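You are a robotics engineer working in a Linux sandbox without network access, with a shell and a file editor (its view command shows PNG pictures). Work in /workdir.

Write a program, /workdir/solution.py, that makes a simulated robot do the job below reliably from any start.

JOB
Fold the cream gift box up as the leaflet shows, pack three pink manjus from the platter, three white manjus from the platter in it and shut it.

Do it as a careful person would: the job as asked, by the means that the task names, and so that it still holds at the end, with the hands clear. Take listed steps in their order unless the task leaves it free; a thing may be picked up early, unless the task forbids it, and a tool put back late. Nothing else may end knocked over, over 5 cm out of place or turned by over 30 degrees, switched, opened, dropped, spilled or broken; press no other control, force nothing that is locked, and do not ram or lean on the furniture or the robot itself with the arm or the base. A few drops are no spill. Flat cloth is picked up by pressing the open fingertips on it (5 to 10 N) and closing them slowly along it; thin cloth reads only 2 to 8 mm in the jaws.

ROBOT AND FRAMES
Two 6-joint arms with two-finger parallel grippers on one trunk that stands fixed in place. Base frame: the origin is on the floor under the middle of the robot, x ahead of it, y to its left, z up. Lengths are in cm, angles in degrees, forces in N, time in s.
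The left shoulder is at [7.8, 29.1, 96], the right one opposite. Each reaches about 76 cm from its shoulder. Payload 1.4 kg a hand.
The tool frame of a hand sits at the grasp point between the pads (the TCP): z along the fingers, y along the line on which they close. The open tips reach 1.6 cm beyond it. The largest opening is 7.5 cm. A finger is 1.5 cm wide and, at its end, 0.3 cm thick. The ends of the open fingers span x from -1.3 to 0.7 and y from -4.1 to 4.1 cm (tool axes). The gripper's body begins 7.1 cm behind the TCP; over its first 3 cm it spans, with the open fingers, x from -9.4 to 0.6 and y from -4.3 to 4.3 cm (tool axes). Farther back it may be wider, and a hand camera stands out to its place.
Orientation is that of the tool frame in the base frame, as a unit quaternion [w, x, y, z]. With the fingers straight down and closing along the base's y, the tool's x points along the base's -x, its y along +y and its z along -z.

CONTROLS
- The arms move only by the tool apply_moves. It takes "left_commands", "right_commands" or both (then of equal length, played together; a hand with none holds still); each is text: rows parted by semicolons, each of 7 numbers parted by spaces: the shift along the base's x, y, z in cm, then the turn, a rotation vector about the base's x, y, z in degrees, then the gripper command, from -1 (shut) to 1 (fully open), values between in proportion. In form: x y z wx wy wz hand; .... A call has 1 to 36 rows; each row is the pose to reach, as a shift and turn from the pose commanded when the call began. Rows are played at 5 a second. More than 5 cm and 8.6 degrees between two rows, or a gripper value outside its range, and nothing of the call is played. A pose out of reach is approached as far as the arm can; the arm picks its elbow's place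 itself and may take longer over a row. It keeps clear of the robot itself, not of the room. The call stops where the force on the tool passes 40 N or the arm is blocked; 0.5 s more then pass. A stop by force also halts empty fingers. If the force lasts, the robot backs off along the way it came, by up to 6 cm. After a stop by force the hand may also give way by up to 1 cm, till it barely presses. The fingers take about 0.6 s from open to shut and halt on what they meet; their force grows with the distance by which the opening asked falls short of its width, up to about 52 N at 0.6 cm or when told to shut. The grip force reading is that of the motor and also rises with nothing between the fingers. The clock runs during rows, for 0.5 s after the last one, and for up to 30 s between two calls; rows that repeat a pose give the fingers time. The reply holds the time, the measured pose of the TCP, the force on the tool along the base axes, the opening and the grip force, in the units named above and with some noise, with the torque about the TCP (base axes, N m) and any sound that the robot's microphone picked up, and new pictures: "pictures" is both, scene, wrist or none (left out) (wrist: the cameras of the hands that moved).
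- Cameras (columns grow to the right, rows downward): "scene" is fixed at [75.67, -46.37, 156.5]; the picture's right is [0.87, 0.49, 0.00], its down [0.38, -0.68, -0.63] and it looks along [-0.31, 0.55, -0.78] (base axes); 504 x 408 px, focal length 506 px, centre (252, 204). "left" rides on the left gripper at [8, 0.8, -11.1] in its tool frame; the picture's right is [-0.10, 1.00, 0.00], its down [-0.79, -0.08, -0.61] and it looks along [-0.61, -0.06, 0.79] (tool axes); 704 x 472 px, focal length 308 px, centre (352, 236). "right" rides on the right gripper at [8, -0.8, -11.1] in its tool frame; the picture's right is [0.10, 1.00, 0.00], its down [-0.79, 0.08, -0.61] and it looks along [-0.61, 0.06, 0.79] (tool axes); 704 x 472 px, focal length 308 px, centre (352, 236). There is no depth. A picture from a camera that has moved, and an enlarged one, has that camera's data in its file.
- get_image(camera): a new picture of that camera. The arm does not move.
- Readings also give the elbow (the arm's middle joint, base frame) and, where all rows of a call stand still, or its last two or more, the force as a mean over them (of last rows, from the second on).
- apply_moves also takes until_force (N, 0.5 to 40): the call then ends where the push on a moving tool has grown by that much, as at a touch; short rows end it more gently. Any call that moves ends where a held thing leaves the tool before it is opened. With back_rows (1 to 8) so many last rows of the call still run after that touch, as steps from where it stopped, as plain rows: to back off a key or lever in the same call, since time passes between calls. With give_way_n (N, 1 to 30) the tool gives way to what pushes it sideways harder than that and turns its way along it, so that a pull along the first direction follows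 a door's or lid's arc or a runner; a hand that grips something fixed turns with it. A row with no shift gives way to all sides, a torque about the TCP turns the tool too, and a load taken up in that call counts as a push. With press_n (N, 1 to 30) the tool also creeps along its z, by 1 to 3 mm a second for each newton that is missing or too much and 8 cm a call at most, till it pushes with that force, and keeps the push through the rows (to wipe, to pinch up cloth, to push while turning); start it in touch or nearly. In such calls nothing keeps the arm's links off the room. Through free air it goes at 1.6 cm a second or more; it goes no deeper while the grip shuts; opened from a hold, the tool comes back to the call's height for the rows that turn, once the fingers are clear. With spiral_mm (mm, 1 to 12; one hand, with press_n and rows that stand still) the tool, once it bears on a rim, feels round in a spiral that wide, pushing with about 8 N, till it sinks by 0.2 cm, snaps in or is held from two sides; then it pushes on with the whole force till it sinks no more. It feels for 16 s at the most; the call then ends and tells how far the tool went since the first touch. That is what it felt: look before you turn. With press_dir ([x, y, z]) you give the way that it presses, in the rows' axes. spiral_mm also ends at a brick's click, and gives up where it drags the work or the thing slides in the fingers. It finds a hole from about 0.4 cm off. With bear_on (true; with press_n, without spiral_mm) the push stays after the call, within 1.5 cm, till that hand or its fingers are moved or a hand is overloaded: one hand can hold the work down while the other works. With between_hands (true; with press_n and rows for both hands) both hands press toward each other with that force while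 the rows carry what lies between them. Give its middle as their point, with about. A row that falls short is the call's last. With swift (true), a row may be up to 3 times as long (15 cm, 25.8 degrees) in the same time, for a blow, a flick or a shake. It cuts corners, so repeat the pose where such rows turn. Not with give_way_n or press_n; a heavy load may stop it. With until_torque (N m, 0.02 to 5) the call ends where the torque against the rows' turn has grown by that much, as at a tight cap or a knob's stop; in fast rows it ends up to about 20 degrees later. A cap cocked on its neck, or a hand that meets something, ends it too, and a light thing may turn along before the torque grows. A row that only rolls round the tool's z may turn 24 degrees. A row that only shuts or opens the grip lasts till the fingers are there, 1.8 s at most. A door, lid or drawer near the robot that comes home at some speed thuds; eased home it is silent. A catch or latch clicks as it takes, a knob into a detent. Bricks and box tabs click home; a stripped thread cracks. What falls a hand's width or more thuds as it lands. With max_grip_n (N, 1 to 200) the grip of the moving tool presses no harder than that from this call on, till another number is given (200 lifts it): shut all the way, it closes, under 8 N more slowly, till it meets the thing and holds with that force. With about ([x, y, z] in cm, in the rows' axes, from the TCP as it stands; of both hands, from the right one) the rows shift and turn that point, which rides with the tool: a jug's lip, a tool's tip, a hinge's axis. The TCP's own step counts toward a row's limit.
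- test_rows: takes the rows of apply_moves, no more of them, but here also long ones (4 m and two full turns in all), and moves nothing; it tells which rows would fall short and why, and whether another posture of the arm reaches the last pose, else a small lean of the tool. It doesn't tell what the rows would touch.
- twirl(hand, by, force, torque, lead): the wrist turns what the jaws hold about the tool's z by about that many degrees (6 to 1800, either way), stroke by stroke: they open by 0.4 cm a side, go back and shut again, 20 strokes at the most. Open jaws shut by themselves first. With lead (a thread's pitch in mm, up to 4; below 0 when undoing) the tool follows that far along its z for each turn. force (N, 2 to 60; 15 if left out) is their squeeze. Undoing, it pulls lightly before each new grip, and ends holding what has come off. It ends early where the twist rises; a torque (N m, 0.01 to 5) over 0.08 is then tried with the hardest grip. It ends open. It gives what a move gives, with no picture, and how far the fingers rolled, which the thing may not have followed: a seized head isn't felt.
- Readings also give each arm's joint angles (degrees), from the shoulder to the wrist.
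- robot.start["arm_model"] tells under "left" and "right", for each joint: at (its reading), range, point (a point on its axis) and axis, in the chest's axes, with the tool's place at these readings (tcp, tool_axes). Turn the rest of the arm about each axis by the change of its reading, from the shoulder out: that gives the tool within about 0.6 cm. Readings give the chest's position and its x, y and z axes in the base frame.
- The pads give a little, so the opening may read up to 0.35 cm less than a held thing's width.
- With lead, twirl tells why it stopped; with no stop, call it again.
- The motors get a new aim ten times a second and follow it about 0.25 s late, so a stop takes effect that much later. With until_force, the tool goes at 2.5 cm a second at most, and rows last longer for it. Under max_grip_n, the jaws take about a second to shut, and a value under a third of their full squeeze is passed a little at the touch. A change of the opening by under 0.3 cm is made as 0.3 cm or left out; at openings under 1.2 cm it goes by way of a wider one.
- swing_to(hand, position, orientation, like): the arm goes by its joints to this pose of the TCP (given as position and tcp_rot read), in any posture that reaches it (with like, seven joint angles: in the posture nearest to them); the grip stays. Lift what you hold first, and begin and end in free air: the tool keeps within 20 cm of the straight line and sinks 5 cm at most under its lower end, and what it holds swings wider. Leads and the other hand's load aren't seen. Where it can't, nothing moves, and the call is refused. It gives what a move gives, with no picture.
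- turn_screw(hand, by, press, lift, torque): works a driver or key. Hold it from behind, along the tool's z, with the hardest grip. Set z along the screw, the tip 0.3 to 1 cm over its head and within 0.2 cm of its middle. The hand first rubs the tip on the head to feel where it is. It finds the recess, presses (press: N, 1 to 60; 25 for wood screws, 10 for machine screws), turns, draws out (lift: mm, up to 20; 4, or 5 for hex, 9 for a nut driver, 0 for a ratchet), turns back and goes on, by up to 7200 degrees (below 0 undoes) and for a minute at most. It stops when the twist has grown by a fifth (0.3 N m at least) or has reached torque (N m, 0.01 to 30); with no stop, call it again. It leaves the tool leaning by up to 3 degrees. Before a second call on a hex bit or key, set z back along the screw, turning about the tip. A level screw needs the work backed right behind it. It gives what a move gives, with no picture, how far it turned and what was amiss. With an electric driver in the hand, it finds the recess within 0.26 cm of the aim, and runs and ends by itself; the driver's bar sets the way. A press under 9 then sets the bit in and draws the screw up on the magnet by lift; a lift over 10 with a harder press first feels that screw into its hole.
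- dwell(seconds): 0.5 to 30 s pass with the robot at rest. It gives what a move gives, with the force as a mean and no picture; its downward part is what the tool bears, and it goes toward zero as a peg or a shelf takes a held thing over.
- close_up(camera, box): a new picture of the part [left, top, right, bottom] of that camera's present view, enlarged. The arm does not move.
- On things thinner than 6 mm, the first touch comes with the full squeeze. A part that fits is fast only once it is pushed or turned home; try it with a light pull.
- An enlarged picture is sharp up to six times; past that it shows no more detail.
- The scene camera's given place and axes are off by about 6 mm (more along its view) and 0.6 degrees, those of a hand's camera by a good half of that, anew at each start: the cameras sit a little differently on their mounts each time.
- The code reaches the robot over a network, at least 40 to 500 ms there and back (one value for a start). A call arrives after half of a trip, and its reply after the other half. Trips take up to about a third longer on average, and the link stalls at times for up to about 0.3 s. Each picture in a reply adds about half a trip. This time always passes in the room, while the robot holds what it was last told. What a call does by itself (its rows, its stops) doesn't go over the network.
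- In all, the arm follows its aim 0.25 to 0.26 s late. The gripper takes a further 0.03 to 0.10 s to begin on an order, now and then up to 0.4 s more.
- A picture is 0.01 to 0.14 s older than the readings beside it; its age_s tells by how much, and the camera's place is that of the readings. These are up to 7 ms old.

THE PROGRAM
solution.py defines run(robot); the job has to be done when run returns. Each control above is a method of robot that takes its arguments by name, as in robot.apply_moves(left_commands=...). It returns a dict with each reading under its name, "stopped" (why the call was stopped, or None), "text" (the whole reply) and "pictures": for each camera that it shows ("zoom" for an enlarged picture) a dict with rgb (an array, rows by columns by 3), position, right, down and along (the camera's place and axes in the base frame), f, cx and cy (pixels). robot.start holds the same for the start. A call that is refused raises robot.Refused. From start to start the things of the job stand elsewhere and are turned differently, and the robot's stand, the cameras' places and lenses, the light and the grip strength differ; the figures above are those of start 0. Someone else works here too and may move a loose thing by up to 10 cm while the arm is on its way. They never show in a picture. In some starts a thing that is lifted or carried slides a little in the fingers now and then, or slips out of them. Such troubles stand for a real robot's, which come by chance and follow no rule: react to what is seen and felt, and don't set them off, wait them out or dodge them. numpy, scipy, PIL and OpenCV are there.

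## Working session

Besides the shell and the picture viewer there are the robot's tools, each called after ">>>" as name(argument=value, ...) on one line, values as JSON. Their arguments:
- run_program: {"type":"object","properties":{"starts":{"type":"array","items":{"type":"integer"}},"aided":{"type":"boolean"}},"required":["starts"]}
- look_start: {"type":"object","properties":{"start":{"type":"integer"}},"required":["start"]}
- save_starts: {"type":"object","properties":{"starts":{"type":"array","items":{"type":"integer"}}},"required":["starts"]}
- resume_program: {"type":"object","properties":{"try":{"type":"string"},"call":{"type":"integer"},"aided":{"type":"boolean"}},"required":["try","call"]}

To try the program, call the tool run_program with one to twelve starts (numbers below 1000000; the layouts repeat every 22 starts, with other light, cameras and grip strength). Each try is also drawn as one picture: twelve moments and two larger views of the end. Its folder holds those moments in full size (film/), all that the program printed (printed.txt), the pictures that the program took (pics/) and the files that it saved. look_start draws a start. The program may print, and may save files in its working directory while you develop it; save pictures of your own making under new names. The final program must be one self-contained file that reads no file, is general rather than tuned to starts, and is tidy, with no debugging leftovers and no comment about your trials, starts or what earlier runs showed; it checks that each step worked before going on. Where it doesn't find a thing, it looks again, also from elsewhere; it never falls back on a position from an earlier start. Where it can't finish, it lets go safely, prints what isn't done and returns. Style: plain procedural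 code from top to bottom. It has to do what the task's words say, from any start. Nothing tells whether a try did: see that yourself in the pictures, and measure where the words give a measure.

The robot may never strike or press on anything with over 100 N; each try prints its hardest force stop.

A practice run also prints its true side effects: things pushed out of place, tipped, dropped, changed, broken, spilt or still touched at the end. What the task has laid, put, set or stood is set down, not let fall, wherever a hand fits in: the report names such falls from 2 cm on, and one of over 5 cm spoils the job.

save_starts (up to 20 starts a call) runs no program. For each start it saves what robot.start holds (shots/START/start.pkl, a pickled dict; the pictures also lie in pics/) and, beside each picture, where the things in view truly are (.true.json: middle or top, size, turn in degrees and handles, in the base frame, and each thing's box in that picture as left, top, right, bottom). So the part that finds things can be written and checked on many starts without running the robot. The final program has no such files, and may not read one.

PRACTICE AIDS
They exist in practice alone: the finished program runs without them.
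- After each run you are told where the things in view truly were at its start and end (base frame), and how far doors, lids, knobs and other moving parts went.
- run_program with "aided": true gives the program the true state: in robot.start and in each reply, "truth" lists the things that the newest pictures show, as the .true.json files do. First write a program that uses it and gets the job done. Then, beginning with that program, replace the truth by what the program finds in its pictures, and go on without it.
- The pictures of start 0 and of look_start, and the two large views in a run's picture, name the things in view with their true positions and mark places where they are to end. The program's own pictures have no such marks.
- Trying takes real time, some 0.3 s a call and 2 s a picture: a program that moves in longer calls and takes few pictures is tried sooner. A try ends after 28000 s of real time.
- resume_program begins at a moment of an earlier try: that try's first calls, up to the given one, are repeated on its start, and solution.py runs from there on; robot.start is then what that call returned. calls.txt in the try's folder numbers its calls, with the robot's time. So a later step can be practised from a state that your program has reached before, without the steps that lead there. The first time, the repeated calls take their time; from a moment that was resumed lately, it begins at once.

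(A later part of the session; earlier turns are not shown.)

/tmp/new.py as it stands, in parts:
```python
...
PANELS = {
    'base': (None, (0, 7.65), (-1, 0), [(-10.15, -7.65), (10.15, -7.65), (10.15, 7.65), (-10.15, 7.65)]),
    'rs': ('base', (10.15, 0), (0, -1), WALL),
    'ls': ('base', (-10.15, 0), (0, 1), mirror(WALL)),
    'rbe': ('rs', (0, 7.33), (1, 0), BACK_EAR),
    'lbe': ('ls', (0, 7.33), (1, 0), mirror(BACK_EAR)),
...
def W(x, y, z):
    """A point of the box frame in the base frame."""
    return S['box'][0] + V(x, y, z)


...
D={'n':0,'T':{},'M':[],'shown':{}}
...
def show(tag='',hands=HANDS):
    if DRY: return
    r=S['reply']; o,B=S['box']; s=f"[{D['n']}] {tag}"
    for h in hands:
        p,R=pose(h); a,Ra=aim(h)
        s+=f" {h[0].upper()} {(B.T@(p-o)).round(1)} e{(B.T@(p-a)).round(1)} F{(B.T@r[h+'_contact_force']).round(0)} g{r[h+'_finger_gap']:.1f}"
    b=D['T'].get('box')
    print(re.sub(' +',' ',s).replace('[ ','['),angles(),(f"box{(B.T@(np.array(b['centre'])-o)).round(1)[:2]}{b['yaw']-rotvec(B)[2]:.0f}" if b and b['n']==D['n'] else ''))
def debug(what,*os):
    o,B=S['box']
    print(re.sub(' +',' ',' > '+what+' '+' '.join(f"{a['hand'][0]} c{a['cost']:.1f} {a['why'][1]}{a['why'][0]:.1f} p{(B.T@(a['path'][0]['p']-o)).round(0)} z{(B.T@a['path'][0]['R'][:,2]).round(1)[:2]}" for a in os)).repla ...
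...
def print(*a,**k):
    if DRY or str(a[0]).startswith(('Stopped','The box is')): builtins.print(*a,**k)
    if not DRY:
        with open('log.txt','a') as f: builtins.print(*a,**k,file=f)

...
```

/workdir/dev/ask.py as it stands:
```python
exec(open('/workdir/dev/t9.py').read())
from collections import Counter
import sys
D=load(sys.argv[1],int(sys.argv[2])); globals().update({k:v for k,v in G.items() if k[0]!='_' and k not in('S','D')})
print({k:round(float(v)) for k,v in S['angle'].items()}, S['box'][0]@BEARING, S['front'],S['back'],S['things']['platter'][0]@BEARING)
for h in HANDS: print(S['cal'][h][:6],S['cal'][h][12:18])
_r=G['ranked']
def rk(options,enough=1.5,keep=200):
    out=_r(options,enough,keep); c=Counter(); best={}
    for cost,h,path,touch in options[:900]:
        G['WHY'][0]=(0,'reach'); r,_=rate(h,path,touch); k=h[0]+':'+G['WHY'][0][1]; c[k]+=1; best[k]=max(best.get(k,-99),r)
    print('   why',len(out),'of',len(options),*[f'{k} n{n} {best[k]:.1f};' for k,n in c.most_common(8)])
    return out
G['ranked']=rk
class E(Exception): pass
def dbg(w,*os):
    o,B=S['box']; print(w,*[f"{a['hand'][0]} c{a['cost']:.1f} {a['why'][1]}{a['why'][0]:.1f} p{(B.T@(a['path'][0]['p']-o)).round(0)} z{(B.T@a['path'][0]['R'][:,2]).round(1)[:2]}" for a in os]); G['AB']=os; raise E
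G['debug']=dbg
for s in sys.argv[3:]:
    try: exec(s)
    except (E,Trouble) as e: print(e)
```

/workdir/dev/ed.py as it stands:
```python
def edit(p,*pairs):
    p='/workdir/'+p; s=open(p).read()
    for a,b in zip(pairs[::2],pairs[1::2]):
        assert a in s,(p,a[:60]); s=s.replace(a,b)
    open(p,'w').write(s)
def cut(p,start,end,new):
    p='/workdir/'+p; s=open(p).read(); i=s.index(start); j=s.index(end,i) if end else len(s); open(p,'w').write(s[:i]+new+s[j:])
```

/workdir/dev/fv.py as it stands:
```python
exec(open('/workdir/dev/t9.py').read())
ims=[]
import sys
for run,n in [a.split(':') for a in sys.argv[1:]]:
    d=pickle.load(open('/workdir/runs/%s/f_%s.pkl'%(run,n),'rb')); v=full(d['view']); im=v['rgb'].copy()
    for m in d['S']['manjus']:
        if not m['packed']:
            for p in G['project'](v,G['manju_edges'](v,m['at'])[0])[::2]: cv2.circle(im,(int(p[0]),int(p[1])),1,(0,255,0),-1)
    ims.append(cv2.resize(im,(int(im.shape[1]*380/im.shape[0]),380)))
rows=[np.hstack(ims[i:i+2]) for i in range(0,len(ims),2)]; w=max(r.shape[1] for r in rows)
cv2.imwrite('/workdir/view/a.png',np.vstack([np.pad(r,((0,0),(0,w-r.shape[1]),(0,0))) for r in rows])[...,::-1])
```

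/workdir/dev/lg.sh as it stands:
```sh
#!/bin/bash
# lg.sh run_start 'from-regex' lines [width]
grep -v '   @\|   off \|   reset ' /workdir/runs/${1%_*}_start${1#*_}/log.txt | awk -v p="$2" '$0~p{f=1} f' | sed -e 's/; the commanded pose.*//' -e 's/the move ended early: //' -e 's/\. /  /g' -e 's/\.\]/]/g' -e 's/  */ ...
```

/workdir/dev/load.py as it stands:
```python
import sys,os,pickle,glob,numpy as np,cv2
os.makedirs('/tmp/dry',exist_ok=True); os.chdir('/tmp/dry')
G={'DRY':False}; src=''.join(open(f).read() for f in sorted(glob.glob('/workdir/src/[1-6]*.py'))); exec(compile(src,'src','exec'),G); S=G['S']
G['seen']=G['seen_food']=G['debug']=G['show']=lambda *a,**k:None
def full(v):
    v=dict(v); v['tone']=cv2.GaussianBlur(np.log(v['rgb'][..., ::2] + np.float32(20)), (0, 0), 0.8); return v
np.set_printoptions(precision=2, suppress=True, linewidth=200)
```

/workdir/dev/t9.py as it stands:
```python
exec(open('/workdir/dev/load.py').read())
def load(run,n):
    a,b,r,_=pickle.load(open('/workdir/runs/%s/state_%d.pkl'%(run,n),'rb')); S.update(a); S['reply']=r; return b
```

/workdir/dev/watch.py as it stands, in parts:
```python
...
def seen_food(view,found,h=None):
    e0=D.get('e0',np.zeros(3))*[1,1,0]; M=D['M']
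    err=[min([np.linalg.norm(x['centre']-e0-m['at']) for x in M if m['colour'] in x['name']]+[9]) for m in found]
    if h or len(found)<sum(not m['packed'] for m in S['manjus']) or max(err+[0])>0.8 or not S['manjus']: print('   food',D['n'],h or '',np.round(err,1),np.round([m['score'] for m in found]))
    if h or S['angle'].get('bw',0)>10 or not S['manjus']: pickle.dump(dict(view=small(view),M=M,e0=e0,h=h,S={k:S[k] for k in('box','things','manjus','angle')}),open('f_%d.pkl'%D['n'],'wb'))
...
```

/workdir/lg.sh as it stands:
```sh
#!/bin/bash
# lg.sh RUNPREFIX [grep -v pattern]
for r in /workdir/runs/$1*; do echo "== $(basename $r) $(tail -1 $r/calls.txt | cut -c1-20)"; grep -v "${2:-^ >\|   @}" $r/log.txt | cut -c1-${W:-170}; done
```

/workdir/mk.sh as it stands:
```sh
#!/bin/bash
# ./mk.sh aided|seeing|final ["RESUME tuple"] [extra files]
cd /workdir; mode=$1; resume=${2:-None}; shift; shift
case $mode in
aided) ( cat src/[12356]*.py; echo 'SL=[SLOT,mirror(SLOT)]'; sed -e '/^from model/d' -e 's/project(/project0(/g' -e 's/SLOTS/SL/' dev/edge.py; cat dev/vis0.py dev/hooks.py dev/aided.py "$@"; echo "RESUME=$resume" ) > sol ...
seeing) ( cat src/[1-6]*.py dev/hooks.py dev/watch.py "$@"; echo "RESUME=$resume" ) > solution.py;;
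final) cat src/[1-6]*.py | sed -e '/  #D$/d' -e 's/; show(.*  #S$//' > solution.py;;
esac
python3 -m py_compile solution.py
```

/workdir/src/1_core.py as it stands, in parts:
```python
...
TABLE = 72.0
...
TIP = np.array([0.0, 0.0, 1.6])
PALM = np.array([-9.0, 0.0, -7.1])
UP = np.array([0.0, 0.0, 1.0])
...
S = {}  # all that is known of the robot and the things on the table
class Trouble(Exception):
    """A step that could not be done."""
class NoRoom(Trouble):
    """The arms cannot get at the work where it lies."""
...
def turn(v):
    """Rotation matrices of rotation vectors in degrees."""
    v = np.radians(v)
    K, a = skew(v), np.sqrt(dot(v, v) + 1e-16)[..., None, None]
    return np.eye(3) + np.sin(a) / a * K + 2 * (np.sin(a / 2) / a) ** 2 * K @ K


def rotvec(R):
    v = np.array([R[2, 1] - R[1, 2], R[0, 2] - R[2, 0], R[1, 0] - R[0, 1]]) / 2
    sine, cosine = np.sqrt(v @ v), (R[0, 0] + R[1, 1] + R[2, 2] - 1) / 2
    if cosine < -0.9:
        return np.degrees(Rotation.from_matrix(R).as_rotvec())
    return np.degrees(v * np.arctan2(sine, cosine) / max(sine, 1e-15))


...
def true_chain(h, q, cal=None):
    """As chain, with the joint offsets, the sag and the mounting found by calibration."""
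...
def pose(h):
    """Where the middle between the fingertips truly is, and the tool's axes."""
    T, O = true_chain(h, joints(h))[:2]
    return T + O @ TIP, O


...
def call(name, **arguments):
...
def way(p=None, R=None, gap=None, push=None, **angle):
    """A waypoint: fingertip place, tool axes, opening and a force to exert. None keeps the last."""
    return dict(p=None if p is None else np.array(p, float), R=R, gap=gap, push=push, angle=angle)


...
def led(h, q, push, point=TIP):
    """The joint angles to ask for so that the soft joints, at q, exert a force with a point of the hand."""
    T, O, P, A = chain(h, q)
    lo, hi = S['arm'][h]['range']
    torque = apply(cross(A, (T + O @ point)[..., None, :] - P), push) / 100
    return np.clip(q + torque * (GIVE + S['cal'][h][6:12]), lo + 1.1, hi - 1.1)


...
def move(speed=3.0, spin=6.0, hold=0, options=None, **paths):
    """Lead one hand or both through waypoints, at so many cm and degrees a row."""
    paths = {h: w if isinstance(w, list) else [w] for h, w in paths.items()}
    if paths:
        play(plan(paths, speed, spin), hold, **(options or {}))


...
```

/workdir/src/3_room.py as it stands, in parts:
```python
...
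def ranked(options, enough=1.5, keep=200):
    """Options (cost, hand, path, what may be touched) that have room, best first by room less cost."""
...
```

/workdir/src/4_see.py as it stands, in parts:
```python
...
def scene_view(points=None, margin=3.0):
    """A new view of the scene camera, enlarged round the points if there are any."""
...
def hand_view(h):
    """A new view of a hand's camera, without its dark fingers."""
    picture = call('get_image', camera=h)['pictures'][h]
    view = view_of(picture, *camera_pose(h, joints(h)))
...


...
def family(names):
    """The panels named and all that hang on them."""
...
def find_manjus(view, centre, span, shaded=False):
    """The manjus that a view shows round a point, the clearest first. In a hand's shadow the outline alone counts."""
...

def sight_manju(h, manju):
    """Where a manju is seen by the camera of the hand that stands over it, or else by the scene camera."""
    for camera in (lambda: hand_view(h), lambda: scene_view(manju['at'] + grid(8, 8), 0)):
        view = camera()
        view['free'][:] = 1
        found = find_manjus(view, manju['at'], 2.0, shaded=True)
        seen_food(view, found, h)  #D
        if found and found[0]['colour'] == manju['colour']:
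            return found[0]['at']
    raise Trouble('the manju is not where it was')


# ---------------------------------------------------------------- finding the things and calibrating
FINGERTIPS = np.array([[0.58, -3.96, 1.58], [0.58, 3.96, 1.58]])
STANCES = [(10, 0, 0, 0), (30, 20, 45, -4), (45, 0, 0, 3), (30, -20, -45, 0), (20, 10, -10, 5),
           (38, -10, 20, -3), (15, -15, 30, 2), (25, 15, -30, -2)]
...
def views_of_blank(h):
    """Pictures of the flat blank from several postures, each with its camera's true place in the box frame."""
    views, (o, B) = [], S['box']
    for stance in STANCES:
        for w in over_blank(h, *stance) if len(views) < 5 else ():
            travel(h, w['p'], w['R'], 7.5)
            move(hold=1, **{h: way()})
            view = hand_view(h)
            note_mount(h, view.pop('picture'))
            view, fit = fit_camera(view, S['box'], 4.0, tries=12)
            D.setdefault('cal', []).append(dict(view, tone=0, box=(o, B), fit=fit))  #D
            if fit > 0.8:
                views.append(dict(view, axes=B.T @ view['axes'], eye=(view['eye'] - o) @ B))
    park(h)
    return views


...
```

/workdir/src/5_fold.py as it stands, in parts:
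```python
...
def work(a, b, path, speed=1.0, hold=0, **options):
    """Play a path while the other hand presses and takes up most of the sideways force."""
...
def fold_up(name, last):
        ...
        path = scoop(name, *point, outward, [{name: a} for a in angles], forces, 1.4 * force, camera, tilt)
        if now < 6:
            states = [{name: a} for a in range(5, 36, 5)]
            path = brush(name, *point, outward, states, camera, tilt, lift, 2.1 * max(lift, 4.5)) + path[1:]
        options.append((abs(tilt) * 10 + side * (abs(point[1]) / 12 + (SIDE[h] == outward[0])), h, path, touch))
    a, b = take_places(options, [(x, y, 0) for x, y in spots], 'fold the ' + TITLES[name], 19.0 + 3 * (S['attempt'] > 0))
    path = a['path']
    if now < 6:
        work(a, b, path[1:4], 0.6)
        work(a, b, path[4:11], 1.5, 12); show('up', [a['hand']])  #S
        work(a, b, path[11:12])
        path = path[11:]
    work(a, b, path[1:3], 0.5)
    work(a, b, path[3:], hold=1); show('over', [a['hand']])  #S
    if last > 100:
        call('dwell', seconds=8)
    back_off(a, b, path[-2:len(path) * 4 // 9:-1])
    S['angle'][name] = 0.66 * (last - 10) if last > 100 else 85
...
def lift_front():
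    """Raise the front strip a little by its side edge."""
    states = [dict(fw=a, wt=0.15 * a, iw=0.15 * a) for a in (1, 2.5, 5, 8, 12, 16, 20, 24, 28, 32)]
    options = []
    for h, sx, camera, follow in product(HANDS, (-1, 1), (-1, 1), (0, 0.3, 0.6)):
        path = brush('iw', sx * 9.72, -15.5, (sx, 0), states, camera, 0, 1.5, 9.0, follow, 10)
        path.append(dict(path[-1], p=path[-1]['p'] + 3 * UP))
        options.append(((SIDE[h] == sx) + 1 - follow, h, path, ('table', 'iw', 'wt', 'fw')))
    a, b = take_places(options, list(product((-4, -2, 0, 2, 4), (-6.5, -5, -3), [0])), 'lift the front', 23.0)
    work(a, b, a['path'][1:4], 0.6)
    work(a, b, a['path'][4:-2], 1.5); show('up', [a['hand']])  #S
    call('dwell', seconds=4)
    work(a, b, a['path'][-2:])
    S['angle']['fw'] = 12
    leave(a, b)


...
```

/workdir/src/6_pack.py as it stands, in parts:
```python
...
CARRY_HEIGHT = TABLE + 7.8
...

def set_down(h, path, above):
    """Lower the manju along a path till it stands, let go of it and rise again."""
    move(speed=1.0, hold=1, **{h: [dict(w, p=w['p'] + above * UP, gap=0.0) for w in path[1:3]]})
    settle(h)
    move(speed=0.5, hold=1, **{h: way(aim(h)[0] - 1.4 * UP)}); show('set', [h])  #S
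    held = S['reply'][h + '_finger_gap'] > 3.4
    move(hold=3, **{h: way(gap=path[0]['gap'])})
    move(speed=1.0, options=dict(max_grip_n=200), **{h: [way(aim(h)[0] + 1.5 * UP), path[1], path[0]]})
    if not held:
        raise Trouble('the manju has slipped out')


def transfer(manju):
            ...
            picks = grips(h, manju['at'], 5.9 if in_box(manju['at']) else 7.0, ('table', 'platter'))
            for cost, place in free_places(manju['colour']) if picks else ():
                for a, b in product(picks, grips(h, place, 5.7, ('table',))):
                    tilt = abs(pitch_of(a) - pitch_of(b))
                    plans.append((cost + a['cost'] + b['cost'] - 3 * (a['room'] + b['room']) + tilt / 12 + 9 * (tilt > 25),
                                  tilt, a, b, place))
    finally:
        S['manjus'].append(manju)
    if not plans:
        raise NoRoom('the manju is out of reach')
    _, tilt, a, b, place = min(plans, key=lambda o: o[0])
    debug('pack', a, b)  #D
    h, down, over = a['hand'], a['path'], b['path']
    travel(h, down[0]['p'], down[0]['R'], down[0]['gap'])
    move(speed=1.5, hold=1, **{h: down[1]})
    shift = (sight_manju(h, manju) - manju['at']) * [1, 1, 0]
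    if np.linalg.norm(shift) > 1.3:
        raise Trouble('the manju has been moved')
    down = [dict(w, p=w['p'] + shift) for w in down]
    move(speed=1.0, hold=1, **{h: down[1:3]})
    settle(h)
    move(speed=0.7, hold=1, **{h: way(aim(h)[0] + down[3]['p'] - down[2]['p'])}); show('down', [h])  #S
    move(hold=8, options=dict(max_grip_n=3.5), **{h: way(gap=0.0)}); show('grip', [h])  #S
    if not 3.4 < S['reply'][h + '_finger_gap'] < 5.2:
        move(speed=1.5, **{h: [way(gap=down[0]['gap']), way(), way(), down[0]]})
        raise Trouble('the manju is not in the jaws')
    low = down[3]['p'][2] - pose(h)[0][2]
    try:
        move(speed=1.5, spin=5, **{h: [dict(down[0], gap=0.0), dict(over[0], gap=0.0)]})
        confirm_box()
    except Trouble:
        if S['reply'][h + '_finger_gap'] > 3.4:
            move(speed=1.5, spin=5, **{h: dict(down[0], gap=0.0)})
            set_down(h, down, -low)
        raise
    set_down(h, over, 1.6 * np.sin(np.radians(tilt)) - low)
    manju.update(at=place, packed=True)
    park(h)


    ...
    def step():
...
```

```bash
cd /workdir; for r in 080_20 080_7 082_29 085_31; do echo == $r; dev/lg.sh $r 'x*' 900 150 | grep -B2 -m2 '#.*blocked (' | cut -c1-150; done; sed -n '1,400p' runs/091_start31/printed.txt | head -5; python3 dev/ask.py 091_start31 315 "print(D['T'].keys(), S['manjus'][0])"; ls runs/091_start31/pics | wc -l
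```

```text
== 080_20
 = [348] look u9.2 v28.4 -45 q0.79 e[-0.1 -0.1] 0 lfe85/90 lf72
 > fold the right wing l c0.0 lf3.1 p[12 19 3] z[-0.1 0 ] r c2.3 robot0.5 p[-4 20 0] z[0.2 0.7] ap0.2
 # 356 stopped in row 12 (right hand): the arm was blocked (hand on something outside)
--
 = [368] look u9.6 v27.5 -44 q0.78 e[-0 -0.1] 0 rfe85 lfe80 rlw0
 > fold the right wing l c0.0 lf3.2 p[12 19 3] z[-0.1 0 ] r c2.5 robot0.0 p[-4 19 0] z[-0 0.7] ap-0.0
 # 374 stopped in row 15 (right hand): the arm was blocked (hand on something outside)
== 080_7
 = [308] look u9.3 v28.2 -45 q0.80 e[-0.1 -0.1] 0 lf69
 > fold the right wing l c0.0 lf3.2 p[12 19 3] z[-0.1 0 ] r c2.3 robot0.4 p[-4 20 0] z[0.2 0.7] ap-0.0
 # 314 stopped in row 14 (right hand): the arm was blocked (hand on something outside)
--
 = [322] look u9.4 v27.3 -44 q0.81 e[-0.1 -0.1] 0 rfe88 rlw-0
 > fold the right wing l c0.2 lf3.2 p[12 19 3] z[-0.1 0 ] r c2.4 robot0.2 p[-5 20 0] z[0.2 0.7] ap-0.2
 # 328 stopped in row 15 (right hand): the arm was blocked (hand on something outside)
== 082_29
 = [363] look u8.6 v26.2 -45 q0.76 e[ 0 -0.2] 0 rlw-0
 > fold the right wing l c0.1 lf3.3 p[12 19 3] z[-0.1 -0 ] r c2.3 robot1.2 p[-7 18 0] z[-0.3 0.7] ap0.7
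 # 369 stopped in row 16 (right hand): the arm was blocked (hand on something outside)
== 085_31
touch 0 25 90 dq [-0 1 -2 1 0 -0] room 1.0 lbe [263] R [-3.2 17.5 0.2] e[-0.2 -0 -0.1] F[3 -6 1] g0.0 ls=89 lbe=91 rbe=91 box[0.8 0.4]1
0.3 dq [-0 2 3 3 -1 0] room 0.8 lbe [264] R [-3.2 17.2 -0.3] e[-0.2 -0.3 -0.6] F[-2 2 7] g0.0 box[0.8 0.4]1
 # 266 stopped in row 7 (right hand): the arm was blocked (hand on something outside)
--
touch 0 35 0 dq [-0 2 -2 2 -0 0] room 3.2 rbe [271] R [-3.2 17.5 0.5] e[-0.2 0 0.2] F[1 -6 2] g0.0 box[0.8 0.5]1
0.3 dq [-0 3 1 5 0 -0] room 3.3 rbe [272] R [-3.4 17.3 0.1] e[-0.4 -0.2 -0.2] F[-2 4 6] g0.0 box[0.8 0.5]1
 # 273 stopped in row 7 (right hand): the arm was blocked (hand on something outside)
Stopped: could not fold the right wing. Not done: fold the back wall, the wings and the flap; bring the manjus within reach; pack the pink manjus; pack the white manjus; leave the platter at its place; shut the box.
{'ls': 90, 'rs': 90, 'lbe': 91, 'rbe': 91, 'rfe': 90, 'lfe': 90, 'fw': 90, 'wt': 80, 'iw': 100, 'lf': 64} [ 9.05 26.22 72.  ] 14.56816392502014 69.11189973432498 [42.23 36.88 72.4 ]
[ 0.16 -0.02 -0.04 -1.39 -0.58 -1.58] [ 0.26 -0.9  -0.06 -0.83  0.35  0.27]
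[-0.99  1.86 -2.82  7.82 -1.38  1.13] [ 0.13 -0.95  0.36  1.52 -0.44 -0.1 ]
dict_keys(['box', 'inside', 'lfe', 'fw', 'ls', 'wt', 'iw', 'lbe', 'bw', 'rfe', 'llw', 'l', 'lf', 'gift box leaflet', 'rs', 'rbe', 'platter', 'rlw']) {'colour': 'pink', 'at': array([53.12, -0.95, 74.2 ]), 'score': np.float64(7.755730986103716), 'rgb': array([236., 171., 194.]), 'fit': np.float64(1.0), 'seen': True, 'packed': False}
188
```

```bash
cd /workdir; cat > /tmp/b.py <<'E'
exec(open('/workdir/dev/t9.py').read())
import sys,re
class E(Exception): pass
def play(rows,hold=0,**o):
    w=list(G['asked']({h:r+r[-1:]*hold for h,r in rows.items()}))
    if len(rows)==2:
        print(len(w),end=': ')
        for h in rows:
            c=[S['command'][h][0]]+[r[h]['command'][0] for r in w]; a=[G['chain'](h,S['aim'][h])[0]]+[G['chain'](h,r[h]['aim'])[0] for r in w]
            print(h,'cmd',np.linalg.norm(np.diff(c,axis=0),axis=1).round(1)[-9:],'aim',np.linalg.norm(np.diff(a,axis=0),axis=1).round(1)[-9:],'tot %.1f %.1f'%(np.linalg.norm(c[-1]-c[0]),np.linalg.norm(a[-1]-a[0])))
        raise E
    for h in rows:
        for k,v in w[-1][h].items(): S[k][h]=v
G['play']=play; G['confirm_box']=lambda:0; G['pose']=G['aim']
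for s,n,nm in ((31,315,'rlw'),(31,335,'rlw'),(31,364,'rlw')):
    load('091_start%d'%s,n); S['attempt']={315:0,335:1,364:2}[n]
    try: G['fold_up'](nm,151)
    except E: pass
E
python3 /tmp/b.py
```

```text
15: left cmd [0.3 0.7 0.7 1.3 1.4 1.5 1.5 1.5 1.5] aim [0.3 0.3 0.3 0.1 0.2 0.2 0.2 0.2 0.2] tot 9.5 2.8
right cmd [1.9 0.  0.  1.  1.  1.  1.  1.  1. ] aim [0. 0. 0. 0. 0. 0. 0. 0. 0.] tot 16.3 0.0
17: left cmd [0.2 0.7 0.7 1.5 1.6 1.7 1.7 1.7 1.7] aim [0.2 0.3 0.3 0.1 0.2 0.2 0.2 0.2 0.2] tot 10.7 2.8
right cmd [1.8 0.  0.  1.1 1.1 1.1 1.1 1.1 1.1] aim [0. 0. 0. 0. 0. 0. 0. 0. 0.] tot 20.2 0.0
16: left cmd [0.2 0.2 0.7 0.7 1.5 1.7 1.7 1.7 1.7] aim [0.2 0.2 0.3 0.3 0.2 0.2 0.2 0.2 0.2] tot 9.3 2.8
right cmd [1.7 1.7 0.  0.  1.  1.  1.  1.  1. ] aim [0. 0. 0. 0. 0. 0. 0. 0. 0.] tot 17.9 0.0
```

```bash
cd /workdir
cat > /tmp/b.py <<'E'
exec(open('/workdir/dev/t9.py').read())
import sys,re
ls=G['least_squares']
for s in (31,36,39,37):
    f=glob.glob('/workdir/runs/091_start%d/cal_*.pkl'%s)[0]; a,b,r,vs=pickle.load(open(f,'rb')); S.update(a); S['reply']=r
    o,B=vs[0]['box']; S['box']=(o,B)
    V=[dict(v,axes=B.T@v['axes'],eye=(v['eye']-o)@B) for v in vs if v['fit']>0.8]; views={'left':V[:5],'right':V[5:]}
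    for loss in ('soft_l1','cauchy'):
        def f(e,x,**k):
            k['loss']=loss; fit=ls(e,x,**k); R=fit.fun[len(x):].reshape(2,-1)[:,4:].reshape(10,6); print(s,loss,np.sqrt((R**2).mean(1)).round(1)); return fit
        G['least_squares']=f; box,m=G['calibrate'](views); print('  ',S['cal']['left'][:6],S['cal']['right'][:6],round(m,2))
E
python3 /tmp/b.py
```

```text
31 soft_l1 [1.2 0.3 0.5 0.3 0.6 1.7 1.5 2.4 1.3 2. ]
   [ 0.16 -0.02 -0.04 -1.39 -0.58 -1.58] [-0.99  1.86 -2.82  7.82 -1.38  1.13] 1.3
31 cauchy [1.3 0.3 0.5 0.3 0.5 6.9 1.9 1.2 0.8 0.7]
   [ 0.1  -0.02 -0.02 -1.42 -0.57 -1.61] [-0.74  0.4  -0.63  6.92 -1.2   1.14] 2.23
36 soft_l1 [1.9 0.4 0.4 0.5 4.6 0.5 0.9 0.4 0.3 0.8]
   [-0.07  0.64 -0.02  2.64  0.14 -0.61] [ 0.4   0.   -0.49  2.68  0.51 -1.26] 1.56
36 cauchy [3.1 0.3 0.2 0.3 4.6 0.5 0.9 0.4 0.3 0.9]
   [-0.08  1.23 -0.08  2.05  0.08 -0.66] [ 0.36 -0.02 -0.48  2.7   0.51 -1.28] 1.72
39 soft_l1 [1.5 0.8 0.7 0.5 3.8 1.1 0.6 1.4 0.8 0.8]
   [ 0.23  0.23  0.8  -1.41  1.7   3.08] [ 0.4  -0.23 -0.02  1.44  1.34  1.54] 1.42
39 cauchy [1.  0.5 0.7 0.3 4.3 1.1 0.6 1.6 0.7 0.7]
   [ 0.23  0.08  0.73 -1.12  1.67  3.14] [ 0.37 -0.23  0.08  1.34  1.29  1.47] 1.51
37 soft_l1 [0.9 0.5 0.5 0.3 0.4 0.9 0.3 0.7 0.3 0.6]
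   [ 0.34 -0.18  0.15 -4.96 -0.15 -2.15] [-0.61  0.05 -0.71  2.21  0.86 -0.4 ] 0.56
37 cauchy [1.  0.5 0.4 0.3 0.4 0.9 0.3 0.7 0.3 0.6]
   [ 0.31 -0.16  0.19 -5.04 -0.16 -2.15] [-0.57  0.03 -0.69  2.2   0.87 -0.39] 0.56
```

```bash
cd /workdir; cat > /tmp/b.py <<'E'
exec(open('/workdir/dev/t9.py').read())
import sys,re
ls=G['least_squares']
for s in (31,36,39,22,23,43):
    f=glob.glob('/workdir/runs/091_start%d/cal_*.pkl'%s)[0]; a,b,r,vs=pickle.load(open(f,'rb')); S.update(a); S['reply']=r
    o,B=vs[0]['box']; S['box']=(o,B)
    V=[dict(v,axes=B.T@v['axes'],eye=(v['eye']-o)@B) for v in vs if v['fit']>0.8]; views={'left':V[:5],'right':V[5:]}
    fitv={h:[v for v in views[h][1:] if v['fit']>0.84] for h in views}
    (o,B),m=G['calibrate'](fitv); print(s,round(m,2),S['cal']['left'][:6],S['cal']['right'][:6])
    for h in views:
        for v in views[h][:1]:
            axes,eye=G['camera_pose'](h,v['joints']); A=G['true_chain'](h,v['joints'])[3]
            e=G['rotvec'](B@v['axes']@axes.T); d=o+B@(v['eye']+22*v['axes'][:,2])-eye-22*axes[:,2]
            print('  ',h,'rot on j4,j5,j6',(A[3:]@e).round(2),'shift',d.round(2),'tau',[G['gravity_torques'](*G['chain'](h,w['joints'])[1:])[3].round(2) for w in views[h]],v['joints'].round(0))
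E
python3 /tmp/b.py | sed 's/np.float64//g'
```

```text
31 0.66 [ 0.19 -0.06 -0.02 -1.4  -0.47 -1.79] [-1.07 -0.15  0.17  6.41 -1.29  0.94]
   left rot on j4,j5,j6 [-0.04  0.09  0.3 ] shift [ 0.04  0.17 -0.01] tau [(0.42), (0.69), (1.24), (0.63), (0.66)] [ 27.  17. 119.  35.  89.  -0.]
   right rot on j4,j5,j6 [-0.23  0.24 -0.08] shift [-0.65 -0.83 -0.37] tau [(0.47), (0.84), (1.25), (0.85), (0.68)] [56. 72. 26. 71. 89. -0.]
36 0.44 [-0.19  0.84  0.16  2.08 -0.09 -0.74] [ 0.41  0.12 -0.33  2.28  0.45 -1.18]
   left rot on j4,j5,j6 [-0.03  0.05 -0.04] shift [-0.11  0.09  0.32] tau [(0.43), (0.71), (1.25), (0.69), (0.66)] [ 28.  24. 108.  38.  89.  -0.]
   right rot on j4,j5,j6 [ 0.02 -0.07 -0.13] shift [-0.04 -0.08  0.13] tau [(0.45), (0.82), (1.25), (0.83), (0.68)] [52. 65. 36. 68. 89. -0.]
39 0.66 [ 0.26 -0.13  0.46 -0.52  1.64  3.26] [ 0.37 -0.17 -0.05  1.44  1.24  1.61]
   left rot on j4,j5,j6 [-0.06  0.12 -0.05] shift [-0.03 -0.08 -0.01] tau [(0.44), (0.71), (1.23), (0.72), (0.67)] [ 29.  29. 100.  40.  89.  -0.]
   right rot on j4,j5,j6 [ 0.04 -0.25 -0.2 ] shift [-0.12  0.1   0.03] tau [(0.45), (0.82), (1.25), (0.84), (0.67)] [49. 64. 39. 67. 89. -1.]
22 0.43 [-0.73 -0.3   0.99  2.57 -1.54  1.83] [ 0.02 -0.05 -0.23 -0.94 -1.93 -0.44]
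   left rot on j4,j5,j6 [ 0.06  0.02 -0.09] shift [-0.06  0.   -0.03] tau [(0.43), (0.69), (1.25), (0.67), (0.66)] [ 25.  22. 112.  36.  89.  -0.]
   right rot on j4,j5,j6 [ 0.04 -0.04  0.05] shift [-0.01 -0.03 -0.03] tau [(0.44), (0.83), (1.25), (0.84), (0.68)] [54. 55. 55. 60. 89. -0.]
23 0.52 [-1.05 -0.13  0.9   0.33 -1.82 -2.33] [-0.15 -0.16 -0.6  -4.16 -1.84  4.05]
   left rot on j4,j5,j6 [0.03 0.06 0.27] shift [-0.    0.15 -0.02] tau [(0.43), (0.68), (1.24), (0.63), (0.65)] [ 26.  17. 118.  34.  89.  -0.]
   right rot on j4,j5,j6 [-0.1   0.07  0.  ] shift [-0.01  0.01  0.1 ] tau [(0.44), (0.84), (1.25), (0.85), (0.64)] [57. 53. 60. 57. 89. -0.]
43 0.37 [-0.45  0.38  0.38  2.22 -1.03  0.66] [ 0.07 -0.01 -0.24 -0.05  0.9   2.09]
   left rot on j4,j5,j6 [0.03 0.2  0.35] shift [0.02 0.19 0.02] tau [(0.41), (0.64), (1.23), (0.59), (0.64)] [  9.  13. 124.  33.  90.   0.]
   right rot on j4,j5,j6 [-0.08 -0.02  0.27] shift [ 0.16 -0.09  0.03] tau [(0.44), (0.87), (1.25), (0.88), (0.68)] [56. 62. 41. 66. 89. -0.]
```

```bash
cd /workdir; rm -rf bak/src_091; cp -r src bak/src_091; cat > /tmp/e.py <<'E'
from ed import *
cut('src/4_see.py','def sight_manju','\n\n# ---------------------------------------------------------------- finding the things','''def sight_manju(h, manju):
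    """Where the hand that stands over a manju sees it. If the card hides it, a second look from afar has to show it unmoved."""
    view = hand_view(h)
    view['free'][:] = 1
    found = find_manjus(view, manju['at'], 2.0, shaded=True)
    seen_food(view, found, h)  #D
    if found and found[0]['colour'] == manju['colour'] and np.linalg.norm(found[0]['at'] - manju['at']) < 1.3:
        return found[0]['at']
    if np.linalg.norm(manju.get('missed', 0) - manju['at']) < 0.6:
        return manju['at']
    manju['missed'] = manju['at']
    raise Trouble('the hand does not see the manju at its place')
''')
edit('src/4_see.py',"if fit > 0.8:\n                views","if fit > 0.86:\n                views")
edit('src/6_pack.py','''    if np.linalg.norm(shift) > 1.3:
        raise Trouble('the manju has been moved')
''','',
'''def set_down(''','''def crossings(h, start, end):
    """Ways to carry a manju from over one place to over another, straight or round the wing."""
    options, spin = [], rotvec(end['R'] @ start['R'].T)
    for via in [(start['p'] + end['p']) / 2] + [W(11, y, CARRY_HEIGHT - TABLE - 0.7) for y in (-4, 0, 4)]:
        places = np.r_[np.linspace(start['p'], via, 4), np.linspace(via, end['p'], 4)[1:]]
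        gone = np.r_[0, np.cumsum(np.linalg.norm(np.diff(places, axis=0), axis=1))]
        path = [way(p, turn(spin * part / (gone[-1] + 1e-9)) @ start['R'], 4.5) for p, part in zip(places, gone)]
        options.append((gone[-1] / 8, h, path, [name for name in PANELS if name not in family(['bw'])]))
    return ranked(options, enough=3.0)


def set_down(''',
'''    if not plans:
        raise NoRoom('the manju is out of reach')
    _, tilt, a, b, place = min(plans, key=lambda o: o[0])
    debug('pack', a, b)  #D
''','''    for _, tilt, a, b, place in sorted(plans, key=lambda o: o[0])[:30]:
        across = crossings(a['hand'], a['path'][0], b['path'][0])
        if across and across[0]['room'] > 1:
            break
    else:
        raise NoRoom('the manju is out of reach')
    debug('pack', a, b, across[0])  #D
''',
'''        move(speed=1.5, spin=5, **{h: [dict(down[0], gap=0.0), dict(over[0], gap=0.0)]})
''','''        move(speed=1.5, spin=5, **{h: [dict(w, gap=0.0) for w in across]})
''',
'''            move(speed=1.5, spin=5, **{h: dict(down[0], gap=0.0)})
''','''            move(speed=1.5, spin=5, **{h: [dict(w, gap=0.0) for w in across[:0:-1] + down[:1]]})
''',
"h, down, over = a['hand'], a['path'], b['path']","h, down, over, across = a['hand'], a['path'], b['path'], across[0]['path']")
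edit('src/5_fold.py','''        work(a, b, path[1:4], 0.6)
        work(a, b, path[4:11], 1.5, 12); show''','''        work(a, b, path[1:11], 0.7, 12); show''',
'''    work(a, b, a['path'][1:4], 0.6)
    work(a, b, a['path'][4:-2], 1.5); show''','''    work(a, b, a['path'][1:-2], 0.7); show''')
E
cd dev; PYTHONPATH=. python3 /tmp/e.py; cd ..
cat > dev/x_press.py <<'E'

def shot(tag):
    for cam in ('left','right'):
        cv2.imwrite('x_%s_%s.png'%(tag,cam),call('get_image',camera=cam)['pictures'][cam]['rgb'][...,::-1])
    cv2.imwrite('x_%s_scene.png'%tag,scene_view(np.array([W(-10,-8,0),W(10,-8,6)]),2)['rgb'][...,::-1])
NP=[0]
def press_home(h, force, lever):
    NP[0]+=1
    for f in ((10,18,24,29,33) if NP[0]==1 else (force,)):
        T, O = true_chain(h, led(h, Q0[0] if f!=10 and NP[0]==1 else (Q0.__setitem__(0,S['aim'][h].copy()) or Q0[0]), -f * UP, PALM))[:2]
        spin = turn(lever * O[:, 1])
        move(speed=1.4, hold=3, **{h: way(T + O @ PALM + spin @ O @ (TIP - PALM), spin @ O)}); show('down %d'%f, [h])
        p,R=pose(h); print('   palm',((p+R@(PALM-TIP)-S['box'][0])@S['box'][1]).round(1),(S['box'][1].T@R[:,2]).round(2),(S['box'][1].T@R[:,1]).round(2),S['reply'][h+'_wrist_torque'],{k:v['now'] for k,v in D['T'].items() if k in('fw','wt','iw','rs','ls','rfe','lfe')})
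        if NP[0]==1 and f==18: shot('a')
    call('dwell', seconds=3); show('dwell', [h])
Q0=[0]
_rf=roll_front
def roll_front():
    try: _rf()
    except Trouble as t: print('end',t)
    raise SystemExit
E
./mk.sh seeing "[('091_start22',257,1)]" dev/x_press.py && echo ok; grep '   @' runs/091_start22/log.txt | cut -d' ' -f5 | tr '\n' ' '
```

```text
ok
46 62 76 85 102 119 136 153 170 187 196 213 227 245 258 318 333 342 357 392 432 
```

```bash
cd /workdir; sed -i 's/    raise SystemExit/    raise Trouble("experiment over")/' dev/x_press.py; cat >> dev/x_press.py <<'E'
_p=persist
def persist(what,done,step,creases,place=None,tries=5):
    if what=='lock the front wall': step()
    _p(what,done,step,creases,place,tries)
E
./mk.sh seeing "[('091_start22',258,1)]" dev/x_press.py && echo ok
```

```text
ok
```

>>> resume_program(try="091_start22", call=258, aided=true)

```text
start 22: the program ran to its end; ended at 970 s after 65 calls; force stops 2, the hardest at 42 N; side effects: none; picture: runs/092_start22/film.png
truly, at the start (base frame, cm): cream gift box middle [40.8, 15.8, 72.1], turned -46.0 degrees; pink manju middle [63.1, 0.9, 74.2], turned -45.0 degrees; cream gift box inside top [40.9, 16.0, 72.3], turned -46.0 degrees; pink manju middle [57.6, -4.6, 74.2], turned -45.0 degrees; pink manju middle [52.1, -10.1, 74.2], turned -45.0 degrees; white manju middle [57.8, -15.8, 74.2], turned -45.0 degrees; white manju middle [63.3, -10.2, 74.2], turned -45.0 degrees; white manju middle [68.8, -4.7, 74.2], turned -45.0 degrees; cream gift box left front ear middle [24.6, 17.9, 72.1], turned to -0.0 degrees (shut 90.0, open 0.0); cream gift box front wall middle [33.4, 8.8, 72.1], turned to -0.0 degrees (shut 90.0, open 0.0); cream gift box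 wall top middle [31.3, 6.8, 72.1], turned to -0.0 degrees (shut 90.0, open 0.0); cream gift box left side middle [32.0, 25.0, 72.1], turned to 0.0 degrees (shut 90.0, open 0.0); cream gift box inner wall middle [29.3, 4.8, 72.1], turned to -0.0 degrees (shut 90.0, open 0.0); cream gift box right front ear middle [42.2, -0.4, 72.1], turned to -0.0 degrees (shut 90.0, open 0.0); cream gift box left back ear middle [39.3, 32.1, 72.1], turned to 0.0 degrees (shut 90.0, open 0.0); cream gift box back wall middle [48.2, 22.9, 72.1], turned to -0.0 degrees (shut 90.0, open 0.0)
truly, at the end (base frame, cm): cream gift box middle [43.7, 10.2, 72.2], turned -44.0 degrees; pink manju middle [63.1, 0.9, 74.2], turned -45.0 degrees; cream gift box inside top [43.8, 10.3, 72.3], turned -44.0 degrees; pink manju middle [57.6, -4.6, 74.2], turned -45.0 degrees; pink manju middle [52.1, -10.1, 74.2], turned -45.0 degrees; white manju middle [57.8, -15.8, 74.2], turned -45.0 degrees; white manju middle [63.3, -10.2, 74.2], turned -45.0 degrees; white manju middle [68.8, -4.7, 74.2], turned -45.0 degrees; cream gift box left lid wing middle [49.4, 32.9, 72.2], turned to 0.0 degrees (shut 90.0, open 0.0); cream gift box left back ear middle [43.5, 20.5, 74.7], turned to 90.9 degrees (shut 90.0, open 0.0); cream gift box left side middle [36.4, 17.3, 74.7], turned to 89.4 degrees (shut 90.0, open 0.0); cream gift box lid middle [57.6, 24.5, 72.2], turned to -0.0 degrees (shut 90.0, open 0.0); cream gift box back wall middle [50.8, 17.6, 72.2], turned to 0.0 degrees (shut 90.0, open 0.0); cream gift box lid flap middle [64.0, 31.2, 72.2], turned to 0.0 degrees (shut 90.0, open 0.0); gift box leaflet middle [72.5, 42.4, 85.3], turned -46.0 degrees
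truly, parts that move: cream gift box left front ear turns from 90 (shut) to 0 (open) degrees: -0 at the start, -8.2 to 149.8 on the way, 89.6 at the end; cream gift box front wall turns from 90 (shut) to 0 (open) degrees: -0 at the start, -0 to 90.6 on the way, 89.4 at the end; cream gift box wall top turns from 90 (shut) to 0 (open) degrees: -0 at the start, -0 to 91.2 on the way, 89 at the end; cream gift box left side turns from 90 (shut) to 0 (open) degrees: 0 at the start, 0 to 138.6 on the way, 89.4 at the end; cream gift box inner wall turns from 90 (shut) to 0 (open) degrees: -0 at the start, -0 to 125.7 on the way, 90.2 at the end; cream gift box right front ear turns from 90 (shut) to 0 (open) degrees: -0 at the start, -9.8 to 148.1 on the way, 87.8 at the end; cream gift box left back ear turns from 90 (shut) to 0 (open) degrees: 0 at the start, -8.2 to 153.9 on the way, 90.9 at the end; cream gift box back wall turns from 90 (shut) to 0 (open) degrees: -0 at the start, -1.1 to 0.4 on the way, 0 at the end
Stopped: experiment over. Not done: fold the tray; fold the back wall, the wings and the flap; bring the manjus within reach; pack the pink manjus; pack the white manjus; leave the platter at its place; shut the box.
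```

```bash
cd /workdir; dev/lg.sh 092_22 'pinch' 50 200; cd runs/092_start22; python3 -c "
import cv2,numpy as np
ims=[cv2.imread('x_a_%s.png'%c) for c in ('left','scene')]
cv2.imwrite('/workdir/view/a.png',np.hstack([cv2.resize(i,(int(i.shape[1]*472/i.shape[0]),472)) for i in ims]))"
```

```text
[278] pinch R [-3.7 -7.1 2 ] e[0.1 0.1 -0.3] F[-1 1 4] g0.8 wt=57 ls=88 iw=123 box[1 0.7]0
[279] tipped R [-3.7 -7.3 2.1] e[0.1 -0.1 -0.2] F[-3 -2 2] g0.9 wt=59 iw=120 box[1.1 0.5]1
[280] down 10 R [-3.8 -7.6 3.2] e[0.5 1.6 2.8] F[-2 -4 13] g0.9 wt=61 iw=119 box[1.2 0.3]2
 palm [ 8.3 -7.2 6.3] [-0.5 -0.02 -0.87] [-0.03 1 -0.01] [-1.73, -1.96, -0.02] {'lfe': 90.0, 'fw': 90.5, 'wt': 60.8, 'ls': 88.0, 'iw': 118.7, 'rfe': 87.8, 'rs': 82.7}
[281] down 18 R [-3.9 -7.8 3.2] e[0.6 3.3 5.5] F[-3 -1 22] g0.9 wt=72 ls=88 iw=108 box[1.2 0.3]2
 palm [ 8.3 -7.3 6 ] [-0.52 -0.03 -0.86] [-0.04 1 -0.01] [-2.35, -2.47, 0.12] {'lfe': 89.8, 'fw': 90.3, 'wt': 72.1, 'ls': 88.4, 'iw': 108.0, 'rfe': 87.8, 'rs': 82.7}
 # 285 stopped in row 5 (right hand): the arm was blocked
[286] relaxed R [-3.8 -7.6 3.5] e[0 -0.3 1.2] F[3 -1 5] g0.9 wt=81 iw=100 box[1.2 0.3]2
[287] seat R [-3.4 -7.6 2.3] e[0.4 -0.4 -0 ] F[1 -2 6] g1.0 box[1.2 0.3]2
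[288] pinch R [-3.3 -7.7 2.2] e[0.5 -0.4 -0.1] F[1 -2 5] g0.9 box[1.2 0.3]2
[289] tipped R [-3.9 -7.6 2.3] e[-0.1 -0.4 0 ] F[-3 -4 5] g0.9 box[1.2 0.3]2
 # 290 stopped in row 12 (right hand): the arm was blocked
[291] relaxed R [-4 -7.6 3.3] e[-0.2 -0.4 1 ] F[2 1 5] g0.9 wt=90 iw=91 box[1.3 0.2]2
[292] seat R [-3.7 -7.7 2.2] e[0.1 -0.5 -0.1] F[1 -2 5] g1.0 box[1.3 0.2]2
[293] pinch R [-3.6 -7.8 2.1] e[0.2 -0.5 -0.2] F[2 -1 5] g0.9 box[1.3 0.2]2
[294] tipped R [-4.1 -7.7 2.1] e[-0.3 -0.4 -0.2] F[-3 -2 6] g0.9 box[1.3 0.2]2
 # 295 stopped in row 11 (right hand): the arm was blocked
[296] relaxed R [-4.5 -7.7 4.9] e[-0.7 -0.5 2.6] F[1 -4 8] g0.9 ls=89 iw=89 box[1.4 0.2]2
[297] seat R [-4.1 -7.8 1.4] e[-0.3 -0.5 -0.9] F[0 -3 4] g1.0 iw=92 box[1.4 0.2]2
[298] pinch R [-4 -7.8 1.3] e[-0.2 -0.5 -0.9] F[1 0 4] g0.9 wt=89 box[1.4 0.2]2
[299] tipped R [-4.3 -7.8 1.6] e[-0.5 -0.5 -0.7] F[-4 -2 5] g0.9 box[1.4 0.2]2
 # 300 stopped in row 10 (right hand): the force on the tool passed its limit at 42 N (the readings are from after the stop)
[301] relaxed R [-3.6 -7.9 2.2] e[0.2 -0.7 -0.1] F[-1 -1 4] g0.9 wt=91 iw=89 box[ 2.1 -0.1]2
[302] seat R [-3.5 -7.9 1.5] e[0.3 -0.7 -0.8] F[2 -1 -1] g1.0 box[2.1 0 ]2
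[303] pinch R [-3.5 -7.9 1.4] e[0.3 -0.7 -0.9] F[1 1 3] g0.9 wt=90 iw=90 box[2.1 0 ]2
[304] tipped R [-4.3 -7.9 2.3] e[-0.5 -0.7 0 ] F[-2 -6 7] g1.0 box[2.1 0 ]2
 # 305 stopped in row 11 (right hand): the force on the tool passed its limit at 40 N (the readings are from after the stop)
 # 306 stopped in row 7 (right hand): the held thing left the tool
[306] slip L [0.4 5.7 0.4] e[0 0.3 -0 ] F[-1 -1 0] g0.0 R [-5 -7.5 4.9] e[-0.9 0.1 1.1] F[1 0 -0] g0.0 wt=86 iw=94 box[ 2 -0.5]1
[307] relaxed R [-4.7 -6.7 3.6] e[-0.9 0.6 1.3] F[2 3 1] g0.0 box[ 2 -0.5]1
[308] seat R [-3.7 -7.1 1.7] e[0.1 0.1 -0.6] F[1 0 -1] g0.0 box[ 2 -0.5]1
[309] pinch R [-3.7 -7.1 1.7] e[0.1 0.2 -0.6] F[1 2 -0] g0.0 box[ 2 -0.5]1
[310] tipped R [-4.6 -6.7 3.5] e[-0.8 0.5 1.2] F[-0 -3 1] g0.0 box[ 2 -0.5]1
[311] down 35 R [-4.8 -7 7.2] e[0.1 7.9 12.7] F[3 5 32] g0.0 wt=89 iw=90 box[ 2 -0.5]1
 palm [ 7.6 -7.4 5.7] [-0.77 0.04 -0.63] [0.04 1 0.01] [-2.55, -1.99, 0.54] {'lfe': 89.6, 'fw': 89.4, 'wt': 88.7, 'ls': 89.4, 'iw': 90.5, 'rfe': 87.8, 'rs': 82.7}
[312] dwell R [-4.7 -6.9 7.2] e[0.2 8 12.7] F[3 6 32] g0.0 box[ 2 -0.5]1
[313] relaxed R [-4.8 -6.7 3.5] e[-1 0.6 1.2] F[-2 0 1] g0.0 box[ 2 -0.5]1
[314] seat R [-3.9 -7.1 1.8] e[-0.1 0.1 -0.5] F[1 -0 -0] g0.0 box[ 2 -0.5]1
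end the right hand is held up
Stopped: experiment over Not done: fold the tray; fold the back wall, the wings and the flap; bring the manjus within reach; pack the pink manjus; pack the white manjus; leave the platter at its place
```

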